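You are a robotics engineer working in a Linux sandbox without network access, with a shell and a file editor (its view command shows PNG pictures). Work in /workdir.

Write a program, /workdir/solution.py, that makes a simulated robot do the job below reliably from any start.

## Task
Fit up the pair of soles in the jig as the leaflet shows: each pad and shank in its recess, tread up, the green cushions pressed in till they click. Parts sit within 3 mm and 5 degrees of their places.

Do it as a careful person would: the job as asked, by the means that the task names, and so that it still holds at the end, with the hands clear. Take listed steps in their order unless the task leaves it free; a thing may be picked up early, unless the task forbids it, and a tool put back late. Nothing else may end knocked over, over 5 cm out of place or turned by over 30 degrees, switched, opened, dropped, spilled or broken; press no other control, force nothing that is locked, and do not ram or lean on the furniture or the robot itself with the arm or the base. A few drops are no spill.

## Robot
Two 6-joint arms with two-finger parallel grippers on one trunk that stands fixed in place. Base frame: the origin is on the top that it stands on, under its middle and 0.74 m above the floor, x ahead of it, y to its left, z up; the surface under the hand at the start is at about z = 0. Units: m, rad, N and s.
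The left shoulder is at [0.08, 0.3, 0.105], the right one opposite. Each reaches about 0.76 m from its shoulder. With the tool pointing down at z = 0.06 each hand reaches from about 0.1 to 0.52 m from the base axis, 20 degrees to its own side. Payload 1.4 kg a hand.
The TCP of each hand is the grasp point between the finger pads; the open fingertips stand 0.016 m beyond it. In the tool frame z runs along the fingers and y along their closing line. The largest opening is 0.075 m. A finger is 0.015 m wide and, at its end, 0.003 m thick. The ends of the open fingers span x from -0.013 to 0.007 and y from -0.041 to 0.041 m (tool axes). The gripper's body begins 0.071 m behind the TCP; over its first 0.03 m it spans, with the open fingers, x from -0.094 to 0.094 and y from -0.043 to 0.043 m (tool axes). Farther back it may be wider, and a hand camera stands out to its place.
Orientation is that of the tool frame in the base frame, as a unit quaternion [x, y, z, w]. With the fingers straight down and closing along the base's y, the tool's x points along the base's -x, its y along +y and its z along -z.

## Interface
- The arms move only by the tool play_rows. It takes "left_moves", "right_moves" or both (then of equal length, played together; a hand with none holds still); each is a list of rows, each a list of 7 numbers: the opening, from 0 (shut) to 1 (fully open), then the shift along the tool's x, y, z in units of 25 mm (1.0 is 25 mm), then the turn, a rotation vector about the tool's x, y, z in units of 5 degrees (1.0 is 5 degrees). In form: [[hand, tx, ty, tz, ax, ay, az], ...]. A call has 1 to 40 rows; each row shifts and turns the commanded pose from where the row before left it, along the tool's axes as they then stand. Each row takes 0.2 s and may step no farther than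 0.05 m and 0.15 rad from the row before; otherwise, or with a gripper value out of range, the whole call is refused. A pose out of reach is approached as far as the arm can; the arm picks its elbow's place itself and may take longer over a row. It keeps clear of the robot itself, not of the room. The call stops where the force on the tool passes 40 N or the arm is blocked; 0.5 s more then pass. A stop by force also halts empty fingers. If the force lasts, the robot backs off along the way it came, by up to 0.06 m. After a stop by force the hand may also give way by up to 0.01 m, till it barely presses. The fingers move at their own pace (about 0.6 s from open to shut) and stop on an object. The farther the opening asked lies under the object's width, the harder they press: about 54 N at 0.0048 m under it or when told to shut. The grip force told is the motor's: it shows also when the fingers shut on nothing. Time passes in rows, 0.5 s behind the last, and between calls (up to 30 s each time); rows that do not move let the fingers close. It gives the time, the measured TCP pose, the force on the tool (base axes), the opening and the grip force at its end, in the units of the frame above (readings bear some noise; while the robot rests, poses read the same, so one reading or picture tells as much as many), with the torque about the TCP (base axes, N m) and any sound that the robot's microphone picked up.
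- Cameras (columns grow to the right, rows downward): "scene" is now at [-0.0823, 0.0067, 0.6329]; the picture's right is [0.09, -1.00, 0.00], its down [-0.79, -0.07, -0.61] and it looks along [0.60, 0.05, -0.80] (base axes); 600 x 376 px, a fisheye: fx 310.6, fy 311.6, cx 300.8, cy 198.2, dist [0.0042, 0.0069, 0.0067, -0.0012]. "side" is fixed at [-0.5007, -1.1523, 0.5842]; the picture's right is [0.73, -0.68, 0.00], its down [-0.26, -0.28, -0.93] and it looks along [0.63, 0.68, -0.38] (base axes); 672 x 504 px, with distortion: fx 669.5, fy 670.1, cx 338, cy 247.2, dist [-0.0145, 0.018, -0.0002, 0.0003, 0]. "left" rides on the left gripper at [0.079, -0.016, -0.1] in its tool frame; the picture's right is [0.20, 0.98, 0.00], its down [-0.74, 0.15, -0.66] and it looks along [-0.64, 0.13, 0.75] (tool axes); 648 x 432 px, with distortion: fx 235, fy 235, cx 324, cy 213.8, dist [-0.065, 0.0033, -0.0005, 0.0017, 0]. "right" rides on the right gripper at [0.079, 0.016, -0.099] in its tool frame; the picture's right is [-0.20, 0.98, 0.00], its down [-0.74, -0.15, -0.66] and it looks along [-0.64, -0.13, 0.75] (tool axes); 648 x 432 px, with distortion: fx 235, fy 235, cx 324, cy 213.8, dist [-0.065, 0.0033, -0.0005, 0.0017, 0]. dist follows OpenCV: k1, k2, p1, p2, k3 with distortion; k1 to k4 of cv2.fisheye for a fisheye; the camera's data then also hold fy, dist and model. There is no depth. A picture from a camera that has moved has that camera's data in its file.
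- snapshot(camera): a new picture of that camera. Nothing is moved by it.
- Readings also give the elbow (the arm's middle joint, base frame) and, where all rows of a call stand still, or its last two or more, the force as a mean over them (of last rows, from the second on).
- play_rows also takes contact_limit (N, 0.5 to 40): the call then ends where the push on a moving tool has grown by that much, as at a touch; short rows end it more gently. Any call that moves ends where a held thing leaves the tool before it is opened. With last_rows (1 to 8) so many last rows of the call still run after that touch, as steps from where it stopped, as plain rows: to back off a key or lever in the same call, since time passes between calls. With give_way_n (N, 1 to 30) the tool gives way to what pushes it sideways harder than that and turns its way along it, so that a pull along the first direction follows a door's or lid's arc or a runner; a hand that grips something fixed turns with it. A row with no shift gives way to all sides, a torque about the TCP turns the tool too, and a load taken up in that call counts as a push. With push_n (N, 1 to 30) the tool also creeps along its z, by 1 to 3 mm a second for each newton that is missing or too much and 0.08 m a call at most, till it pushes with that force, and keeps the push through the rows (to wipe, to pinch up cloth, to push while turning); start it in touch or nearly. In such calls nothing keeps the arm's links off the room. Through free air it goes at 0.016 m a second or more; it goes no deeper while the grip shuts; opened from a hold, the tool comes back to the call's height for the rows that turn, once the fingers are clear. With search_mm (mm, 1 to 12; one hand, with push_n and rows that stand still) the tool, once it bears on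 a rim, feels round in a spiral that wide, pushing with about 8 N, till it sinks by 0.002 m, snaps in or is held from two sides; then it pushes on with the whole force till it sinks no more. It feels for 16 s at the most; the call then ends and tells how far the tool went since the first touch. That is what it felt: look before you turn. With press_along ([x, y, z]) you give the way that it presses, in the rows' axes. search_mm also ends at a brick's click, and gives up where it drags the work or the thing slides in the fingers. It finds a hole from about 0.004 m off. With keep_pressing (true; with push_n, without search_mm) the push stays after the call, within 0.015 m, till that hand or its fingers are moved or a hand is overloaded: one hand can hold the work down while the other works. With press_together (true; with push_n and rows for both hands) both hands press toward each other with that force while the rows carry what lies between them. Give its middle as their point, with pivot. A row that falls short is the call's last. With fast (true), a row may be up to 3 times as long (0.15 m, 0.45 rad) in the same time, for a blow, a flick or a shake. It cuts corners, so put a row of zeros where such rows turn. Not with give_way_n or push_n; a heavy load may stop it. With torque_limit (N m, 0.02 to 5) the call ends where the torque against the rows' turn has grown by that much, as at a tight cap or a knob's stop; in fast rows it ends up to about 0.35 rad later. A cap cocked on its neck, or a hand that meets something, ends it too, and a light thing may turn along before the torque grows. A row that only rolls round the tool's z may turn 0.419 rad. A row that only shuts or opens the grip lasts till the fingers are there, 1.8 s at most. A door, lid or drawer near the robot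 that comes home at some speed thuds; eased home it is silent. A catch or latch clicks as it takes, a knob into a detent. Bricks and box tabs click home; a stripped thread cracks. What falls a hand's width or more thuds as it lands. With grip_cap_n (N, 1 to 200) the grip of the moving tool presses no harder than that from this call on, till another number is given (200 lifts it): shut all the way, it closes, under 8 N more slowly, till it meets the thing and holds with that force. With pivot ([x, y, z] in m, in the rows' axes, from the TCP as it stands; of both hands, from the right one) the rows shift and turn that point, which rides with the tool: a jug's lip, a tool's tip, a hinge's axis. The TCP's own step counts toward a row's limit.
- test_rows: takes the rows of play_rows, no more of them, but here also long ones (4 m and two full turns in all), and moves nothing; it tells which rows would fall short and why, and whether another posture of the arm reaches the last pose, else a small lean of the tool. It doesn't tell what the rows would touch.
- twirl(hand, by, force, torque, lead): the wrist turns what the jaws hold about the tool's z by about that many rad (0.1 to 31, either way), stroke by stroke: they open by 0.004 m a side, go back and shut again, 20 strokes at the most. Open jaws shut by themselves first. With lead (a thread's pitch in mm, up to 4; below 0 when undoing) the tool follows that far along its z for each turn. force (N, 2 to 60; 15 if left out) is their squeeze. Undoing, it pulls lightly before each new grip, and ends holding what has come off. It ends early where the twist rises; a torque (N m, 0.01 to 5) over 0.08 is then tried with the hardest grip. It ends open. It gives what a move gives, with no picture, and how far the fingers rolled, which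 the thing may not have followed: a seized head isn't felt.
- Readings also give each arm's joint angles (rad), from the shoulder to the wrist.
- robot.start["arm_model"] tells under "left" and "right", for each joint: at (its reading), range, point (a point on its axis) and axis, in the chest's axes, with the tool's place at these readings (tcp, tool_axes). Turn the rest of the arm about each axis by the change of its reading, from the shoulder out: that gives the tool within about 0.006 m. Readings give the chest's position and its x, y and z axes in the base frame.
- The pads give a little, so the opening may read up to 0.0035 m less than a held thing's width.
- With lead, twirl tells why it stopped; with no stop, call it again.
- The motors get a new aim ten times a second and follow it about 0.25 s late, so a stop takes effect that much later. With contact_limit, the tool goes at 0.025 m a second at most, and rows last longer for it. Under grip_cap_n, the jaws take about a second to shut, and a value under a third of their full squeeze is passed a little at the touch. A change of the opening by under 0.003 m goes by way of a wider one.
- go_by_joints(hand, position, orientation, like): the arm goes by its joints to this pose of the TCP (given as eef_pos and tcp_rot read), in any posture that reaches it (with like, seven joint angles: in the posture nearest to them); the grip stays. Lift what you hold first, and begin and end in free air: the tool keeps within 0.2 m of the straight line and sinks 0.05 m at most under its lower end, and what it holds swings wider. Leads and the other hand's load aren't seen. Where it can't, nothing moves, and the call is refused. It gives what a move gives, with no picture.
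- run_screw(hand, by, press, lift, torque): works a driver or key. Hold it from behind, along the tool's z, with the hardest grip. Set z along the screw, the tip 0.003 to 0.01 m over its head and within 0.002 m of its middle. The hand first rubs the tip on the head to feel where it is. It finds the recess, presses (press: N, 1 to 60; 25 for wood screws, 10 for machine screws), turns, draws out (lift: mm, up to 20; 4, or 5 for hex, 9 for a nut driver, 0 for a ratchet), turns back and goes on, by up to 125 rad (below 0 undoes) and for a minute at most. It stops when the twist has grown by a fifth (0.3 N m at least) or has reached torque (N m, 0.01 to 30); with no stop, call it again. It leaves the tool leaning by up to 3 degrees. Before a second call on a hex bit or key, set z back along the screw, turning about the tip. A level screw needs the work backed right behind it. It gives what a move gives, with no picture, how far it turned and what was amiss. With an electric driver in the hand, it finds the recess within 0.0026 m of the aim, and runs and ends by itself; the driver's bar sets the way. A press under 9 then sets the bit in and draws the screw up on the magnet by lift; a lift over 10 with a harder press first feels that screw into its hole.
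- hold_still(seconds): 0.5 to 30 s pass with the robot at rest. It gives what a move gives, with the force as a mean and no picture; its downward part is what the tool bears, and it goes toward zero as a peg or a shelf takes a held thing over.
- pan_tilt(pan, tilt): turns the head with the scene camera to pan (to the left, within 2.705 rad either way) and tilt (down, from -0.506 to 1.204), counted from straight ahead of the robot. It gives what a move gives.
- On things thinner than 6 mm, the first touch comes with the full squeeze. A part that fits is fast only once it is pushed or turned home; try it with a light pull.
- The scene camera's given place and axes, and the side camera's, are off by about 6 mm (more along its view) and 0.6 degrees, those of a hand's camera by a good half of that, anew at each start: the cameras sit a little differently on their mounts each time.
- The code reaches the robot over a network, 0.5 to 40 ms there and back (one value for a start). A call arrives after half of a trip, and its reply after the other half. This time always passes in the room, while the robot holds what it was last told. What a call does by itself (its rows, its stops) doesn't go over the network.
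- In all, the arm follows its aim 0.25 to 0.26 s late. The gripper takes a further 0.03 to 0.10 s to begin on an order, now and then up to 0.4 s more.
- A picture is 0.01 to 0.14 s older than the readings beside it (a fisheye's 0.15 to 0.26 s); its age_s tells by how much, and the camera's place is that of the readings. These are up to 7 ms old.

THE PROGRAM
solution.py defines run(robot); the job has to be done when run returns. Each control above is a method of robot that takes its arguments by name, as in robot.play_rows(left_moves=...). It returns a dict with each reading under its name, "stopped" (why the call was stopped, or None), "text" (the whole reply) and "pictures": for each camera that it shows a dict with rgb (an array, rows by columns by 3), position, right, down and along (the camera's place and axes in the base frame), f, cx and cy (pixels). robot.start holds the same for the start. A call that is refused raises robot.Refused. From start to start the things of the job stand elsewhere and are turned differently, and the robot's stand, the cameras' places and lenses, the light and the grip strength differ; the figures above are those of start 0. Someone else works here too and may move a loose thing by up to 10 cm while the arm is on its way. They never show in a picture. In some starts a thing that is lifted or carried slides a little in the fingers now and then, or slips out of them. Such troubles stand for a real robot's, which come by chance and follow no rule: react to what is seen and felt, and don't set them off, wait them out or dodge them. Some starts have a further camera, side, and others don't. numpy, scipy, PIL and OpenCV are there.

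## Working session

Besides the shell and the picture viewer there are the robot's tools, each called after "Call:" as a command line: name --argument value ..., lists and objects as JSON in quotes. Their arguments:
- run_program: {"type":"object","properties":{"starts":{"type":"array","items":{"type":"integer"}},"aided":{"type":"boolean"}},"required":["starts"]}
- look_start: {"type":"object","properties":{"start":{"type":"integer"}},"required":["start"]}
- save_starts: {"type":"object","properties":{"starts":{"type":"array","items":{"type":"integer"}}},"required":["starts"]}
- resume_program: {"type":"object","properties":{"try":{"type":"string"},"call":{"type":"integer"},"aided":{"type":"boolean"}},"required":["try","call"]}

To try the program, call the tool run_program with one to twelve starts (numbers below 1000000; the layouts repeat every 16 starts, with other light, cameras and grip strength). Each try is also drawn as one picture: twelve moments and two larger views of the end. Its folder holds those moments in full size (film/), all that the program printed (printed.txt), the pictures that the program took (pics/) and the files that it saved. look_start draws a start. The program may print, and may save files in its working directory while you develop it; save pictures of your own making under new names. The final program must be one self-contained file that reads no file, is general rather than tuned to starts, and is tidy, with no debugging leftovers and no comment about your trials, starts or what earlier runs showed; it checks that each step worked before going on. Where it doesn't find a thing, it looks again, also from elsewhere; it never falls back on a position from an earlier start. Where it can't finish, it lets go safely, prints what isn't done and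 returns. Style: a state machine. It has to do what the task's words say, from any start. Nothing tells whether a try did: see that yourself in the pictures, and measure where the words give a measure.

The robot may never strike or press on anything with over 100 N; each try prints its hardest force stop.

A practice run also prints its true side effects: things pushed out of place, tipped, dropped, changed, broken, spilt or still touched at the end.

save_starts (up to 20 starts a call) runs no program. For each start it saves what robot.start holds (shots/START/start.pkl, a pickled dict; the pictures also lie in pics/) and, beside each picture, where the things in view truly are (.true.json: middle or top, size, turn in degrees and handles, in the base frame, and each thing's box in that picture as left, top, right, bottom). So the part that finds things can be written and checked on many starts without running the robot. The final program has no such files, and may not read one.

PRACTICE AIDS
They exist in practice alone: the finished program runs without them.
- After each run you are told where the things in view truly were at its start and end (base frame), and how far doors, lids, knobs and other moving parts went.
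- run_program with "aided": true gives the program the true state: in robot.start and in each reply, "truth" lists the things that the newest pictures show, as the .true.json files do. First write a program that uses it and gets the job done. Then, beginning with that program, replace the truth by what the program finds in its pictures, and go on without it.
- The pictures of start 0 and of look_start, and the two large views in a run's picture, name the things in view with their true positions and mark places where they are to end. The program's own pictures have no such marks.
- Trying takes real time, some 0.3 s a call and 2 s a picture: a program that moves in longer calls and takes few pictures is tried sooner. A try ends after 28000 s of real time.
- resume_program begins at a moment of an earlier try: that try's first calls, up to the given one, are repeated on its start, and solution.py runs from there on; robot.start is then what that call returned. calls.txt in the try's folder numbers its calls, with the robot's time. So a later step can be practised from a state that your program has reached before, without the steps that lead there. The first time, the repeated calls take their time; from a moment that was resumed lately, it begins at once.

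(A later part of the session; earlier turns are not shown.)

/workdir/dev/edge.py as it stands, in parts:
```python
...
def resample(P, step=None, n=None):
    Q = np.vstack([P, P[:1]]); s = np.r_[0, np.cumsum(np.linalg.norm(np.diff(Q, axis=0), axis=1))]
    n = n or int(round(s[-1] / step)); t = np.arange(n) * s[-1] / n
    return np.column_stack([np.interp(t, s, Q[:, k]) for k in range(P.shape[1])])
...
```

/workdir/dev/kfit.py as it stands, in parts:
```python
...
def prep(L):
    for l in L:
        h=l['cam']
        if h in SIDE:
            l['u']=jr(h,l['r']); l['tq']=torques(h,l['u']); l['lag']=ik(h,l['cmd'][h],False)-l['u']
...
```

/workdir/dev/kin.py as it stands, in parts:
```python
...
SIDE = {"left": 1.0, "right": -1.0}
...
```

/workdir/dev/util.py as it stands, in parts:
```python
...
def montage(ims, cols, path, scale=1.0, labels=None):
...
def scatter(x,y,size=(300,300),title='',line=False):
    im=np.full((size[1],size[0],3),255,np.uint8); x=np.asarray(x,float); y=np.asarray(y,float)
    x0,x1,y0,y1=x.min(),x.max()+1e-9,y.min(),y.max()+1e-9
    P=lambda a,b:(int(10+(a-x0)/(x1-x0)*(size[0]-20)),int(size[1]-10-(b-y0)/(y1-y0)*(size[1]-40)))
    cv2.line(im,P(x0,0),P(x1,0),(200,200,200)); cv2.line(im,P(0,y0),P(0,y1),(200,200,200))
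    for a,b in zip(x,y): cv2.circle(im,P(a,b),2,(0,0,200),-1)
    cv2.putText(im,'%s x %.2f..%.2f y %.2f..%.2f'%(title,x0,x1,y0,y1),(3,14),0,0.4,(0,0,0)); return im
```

View /workdir/v/a.png

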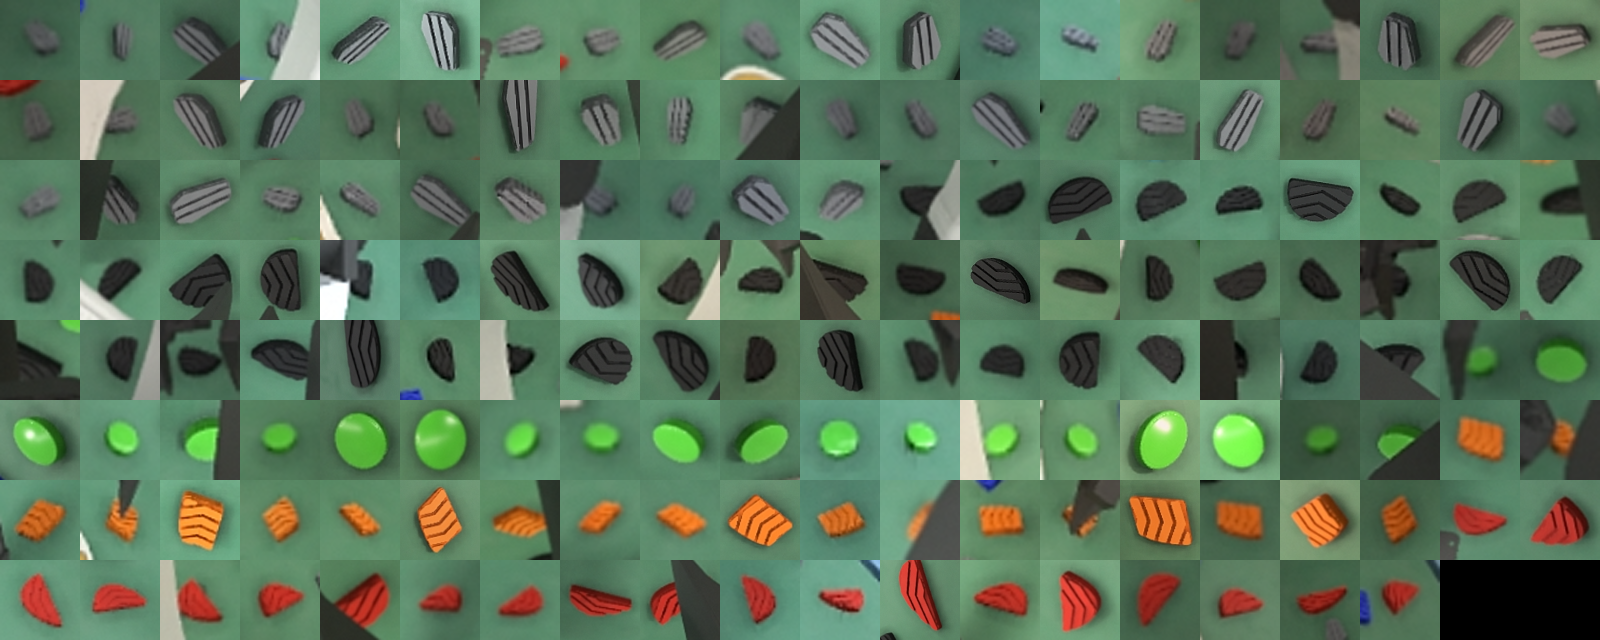

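```bash
cd /workdir/dev; cat > x6.py <<'E'
from kfit import *
ims=[]
for h in SIDE:
    A=[]
    for f in ('003','004'):
        L=[l for l in pickle.load(open(f'../runs/{f}_start0/log.pkl','rb')) if l['cam']==h]; prep(L)
        for a,b in zip(L,L[1:]):
            A.append(np.r_[b['u']-a['u'],b['lag'],b['tq']])
    A=np.array(A); A=A[np.abs(A[:,6:12]).max(1)<0.06]
    for j in range(6):
        m=np.abs(A[:,j])>0.03; s=np.sign(A[m,j]); t=A[m,12+j]; y=A[m,6+j]
        X=np.c_[s,s*np.abs(t),t]; c=np.linalg.lstsq(X,y,rcond=1e-6)[0]
        print(h,j,c,'res',np.std(y-X@c).round(4),'tq',t.min().round(2),t.max().round(2))
        ims.append(scatter(A[m,j] if j in(0,5) else t,y*57.3,title=f'{h}{j}'))
montage(ims,6,'../v/a.png')
E
python x6.py
```

```text
left 0 [0.0055 0.     0.    ] res 0.003 tq 0.0 0.0
left 1 [ 0.0075  0.0018 -0.0001] res 0.0031 tq 1.69 10.75
left 2 [-0.0001  0.0034 -0.001 ] res 0.0051 tq 4.39 5.57
left 3 [ 0.0133 -0.0007 -0.0053] res 0.0068 tq -0.36 1.18
left 4 [ 0.0163 -0.0221 -0.0286] res 0.0035 tq -0.24 0.27
left 5 [0.0182 0.     0.    ] res 0.0037 tq 0.0 0.0
right 0 [0.0056 0.     0.    ] res 0.0041 tq 0.0 0.0
right 1 [ 0.0078  0.0016 -0.0005] res 0.0041 tq 3.11 11.58
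right 2 [-0.0066  0.0045 -0.0005] res 0.007 tq 4.54 5.53
right 3 [ 0.0108  0.0108 -0.0063] res 0.0073 tq -0.27 1.18
right 4 [ 0.0137  0.0167 -0.0097] res 0.0034 tq -0.26 0.27
right 5 [0.018 0.    0.   ] res 0.0046 tq 0.0 0.0
```

View /workdir/v/a.png

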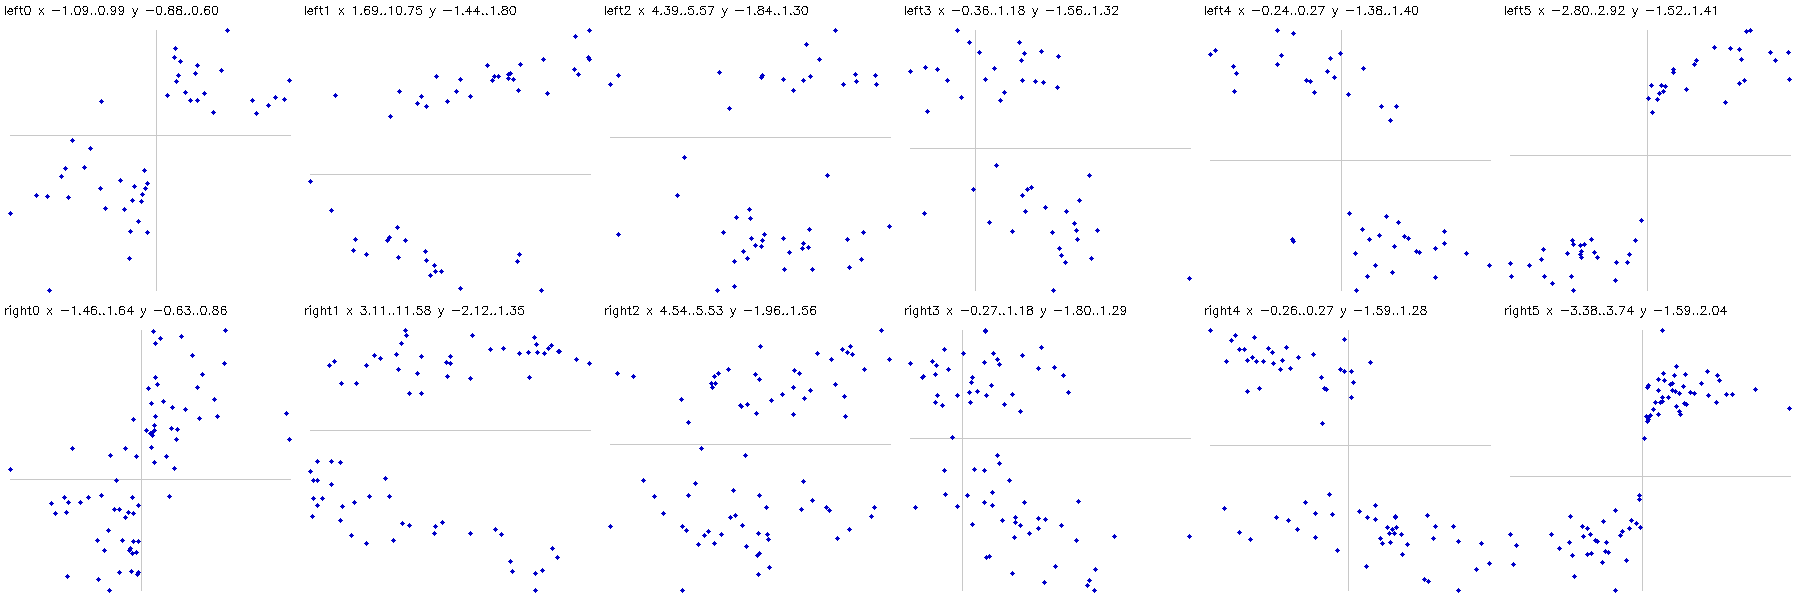

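```bash
mkdir -p /workdir/src; cd /workdir/dev; cat > x7.py <<'E'
from kfit import *
from scipy.interpolate import CubicSpline
import textwrap
g,eta,pocket,C=pickle.load(open('m2.pkl','rb'))
C=[ccw(c*g[75]) for c in C]; pocket=ccw(pocket-[0.0555,0.0022])
def spl(K,n=2000):
    Q=np.vstack([K,K[:1]]); s=np.r_[0,np.cumsum(np.linalg.norm(np.diff(Q,axis=0),axis=1))]
    return CubicSpline(s,Q,bc_type='periodic')(np.linspace(0,s[-1],n,endpoint=False))
names='sole toe inner outer shank cushion heel'.split()
for n,c in zip(names,C):
    d=resample(c,0.00025); d=gaussian_filter1d(d,2 if n!='sole' else 6,axis=0,mode='wrap')
    if n=='sole':
        a=(resample(d,n=48)*1e4).round().astype(int); S=spl(a/1e4,20000)
        print('err',np.linalg.norm(S[None]-c[:,None],axis=2).min(1).max()*1e3)
        print((np.linalg.norm(S[None]-pocket[:,None],axis=2).min(1)*1e3)[::10].round(1))
    else: a=cv2.approxPolyDP((d*1e4).astype(np.float32),1.3,True)[:,0].round().astype(int)
    print(n,len(a)); print(textwrap.fill(', '.join(str(v) for v in a.ravel()),108,initial_indent='    ',subsequent_indent='    '))
E
python x7.py; cat b2.py | head -50
```

```text
err 0.24496132148465338
[0.8 0.9 1.  1.1 1.1 1.  1.1 1.1 1.1 1.  1.  0.9 1.  0.9 0.9 0.9 0.9 0.9 0.9 0.9 1.  1.  1.2 1.2 1.3 1.2 1.2 1.3 1.2 1.2 1.2 1.1 1.1 1.1 1.1 0.9 0.9 0.9 0.9 0.9 0.8 0.8]
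sole 48
    -95, 1310, -219, 1279, -320, 1200, -394, 1093, -442, 973, -468, 847, -478, 718, -472, 588, -452, 460,
    -408, 338, -355, 220, -306, 101, -255, -19, -217, -142, -212, -271, -240, -397, -275, -522, -312, -646,
    -343, -772, -357, -900, -348, -1029, -298, -1148, -207, -1239, -90, -1294, 38, -1310, 164, -1285, 276,
    -1222, 360, -1123, 400, -1001, 402, -872, 387, -743, 371, -614, 365, -485, 360, -356, 356, -226, 370,
    -98, 401, 28, 428, 155, 453, 282, 474, 409, 474, 539, 456, 667, 424, 792, 377, 913, 315, 1026, 236,
    1129, 142, 1218, 31, 1284
toe 30
    -365, 1012, -368, 990, -362, 971, -347, 958, -322, 948, 283, 803, 301, 802, 315, 806, 328, 817, 334,
    830, 336, 845, 333, 862, 317, 899, 289, 952, 245, 1022, 217, 1059, 182, 1099, 131, 1150, 65, 1199, 14,
    1226, -40, 1245, -60, 1249, -85, 1251, -132, 1247, -154, 1242, -180, 1232, -221, 1209, -263, 1173, -303,
    1126, -338, 1071
inner 28
    -392, 834, -399, 828, -407, 818, -411, 806, -414, 789, -418, 707, -415, 629, -408, 552, -396, 483, -383,
    440, -363, 387, -354, 375, -345, 367, -309, 355, -120, 309, -97, 308, -81, 313, -71, 321, -64, 333, -59,
    365, -59, 715, -61, 740, -68, 756, -82, 769, -103, 777, -324, 832, -365, 840, -380, 839
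outer 27
    93, 718, 82, 709, 74, 696, 71, 681, 69, 657, 69, 311, 70, 294, 75, 280, 82, 270, 91, 262, 124, 250, 324,
    203, 343, 202, 360, 207, 374, 220, 385, 248, 408, 368, 417, 450, 417, 480, 413, 545, 404, 614, 396, 640,
    388, 650, 381, 657, 358, 666, 129, 721, 110, 723
shank 28
    139, 113, 116, 116, 16, 116, -4, 114, -20, 109, -32, 100, -41, 86, -76, 3, -79, -17, -77, -35, -28,
    -331, -24, -345, -17, -358, -8, -367, 5, -373, 32, -376, 100, -376, 120, -374, 131, -370, 141, -363,
    149, -353, 154, -339, 206, -38, 207, -16, 206, -4, 201, 13, 170, 87, 156, 104
cushion 32
    41, -445, 8, -445, -23, -451, -51, -463, -76, -479, -99, -502, -115, -527, -125, -553, -132, -584, -132,
    -617, -125, -646, -115, -671, -97, -698, -74, -722, -49, -738, -27, -748, 7, -756, 40, -756, 72, -749,
    95, -739, 120, -723, 146, -697, 162, -672, 173, -646, 179, -614, 179, -582, 172, -553, 161, -528, 145,
    -503, 124, -481, 100, -464, 72, -452
heel 36
    342, -912, 337, -898, 326, -885, 313, -878, 296, -875, -256, -874, -268, -877, -279, -883, -289, -893,
    -295, -905, -298, -927, -296, -984, -284, -1043, -272, -1073, -259, -1098, -243, -1123, -222, -1148,
    -179, -1186, -152, -1204, -121, -1220, -96, -1230, -55, -1242, -26, -1248, 12, -1251, 69, -1248, 104,
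    -1242, 142, -1230, 192, -1208, 238, -1177, 262, -1155, 278, -1137, 297, -1113, 313, -1085, 332, -1036,
    342, -977, 344, -932
from util import *; from edge import *
import scipy.sparse as sp, scipy.sparse.linalg as spl
L=pickle.load(open('../runs/003_start0/log.pkl','rb')); C,masks=pickle.load(open('m0.pkl','rb'))
OBJ={1:pose(rz(np.radians(-97)),[0.389,-0.371,0.024]),-1:pose(rz(np.radians(-177)),[0.369,0.136,0.024])}
def model(C,m):
    X=np.vstack(C); N=np.vstack([normals(c)*(1 if k==0 else -1) for k,c in enumerate(C)])
    return z3(X*[m,1],0),z3(N*[m,1],0)
def coarse(p,m,mask):
    res=0.002; T=OBJ[m]; Cp=cam_pose(p); b=p['rgb'][...,2].astype(np.float32)/255
    im=rectify(p,Cp,T,0.26,0.44,res,b); val=rectify(p,Cp,T,0.26,0.44,res,(~mask).astype(np.float32))>0.9
    im=np.where(val,np.clip((im-0.55)*5,-1,1),0).astype(np.float32); best=(-1,)
    for s in np.arange(0.94,1.17,0.03):
      for a in np.radians(np.arange(-6,7,2)):
        t=np.zeros((170,80),np.uint8); R=rz(a)[:2,:2]
        P=[np.int32(((c*[m,1])@R.T*s/res*[1,-1]+[39.5,84.5])*16) for c in C]
        cv2.fillPoly(t,P[:1],1,shift=4); o=cv2.dilate(t,np.ones((5,5))); cv2.fillPoly(t,P[1:],0,shift=4)
        t=(t*2.0-o).astype(np.float32); r=cv2.matchTemplate(im,t,cv2.TM_CCORR)/o.sum(); _,v,_,loc=cv2.minMaxLoc(r)
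        if v>best[0]: best=(v,s,a,(loc[0]+40-65)*res,-(loc[1]+85-110)*res)
    v,s,a,x,y=best; M=inv(Cp)@T@pose(rz(a),[x,y,0]); M[:3,3]/=s
    return M,v
V=[]
for i,l in enumerate(L):
    if l['cam'] not in SIDE: continue
    p=l['pic']; img=cv2.GaussianBlur(p['rgb'][...,2].astype(np.float32),(0,0),0.7)
    for m in (1,-1):
        if np.linalg.norm(OBJ[m][:3,3]-p['position'])>0.36: continue
        M,v=coarse(p,m,masks[l['cam']])
        if v<0.3: continue
        X,N=model(C,m); M,n,e=fit6(p,img,M,X,N,[6,5,4,3,2,2],masks[l['cam']])
        print(i,m,round(v,2),n,round(e,2))
        if n>450: V.append(dict(i=i,m=m,M=M,img=img,h=l['cam']))
pickle.dump(V,open('v0.pkl','wb'))
```

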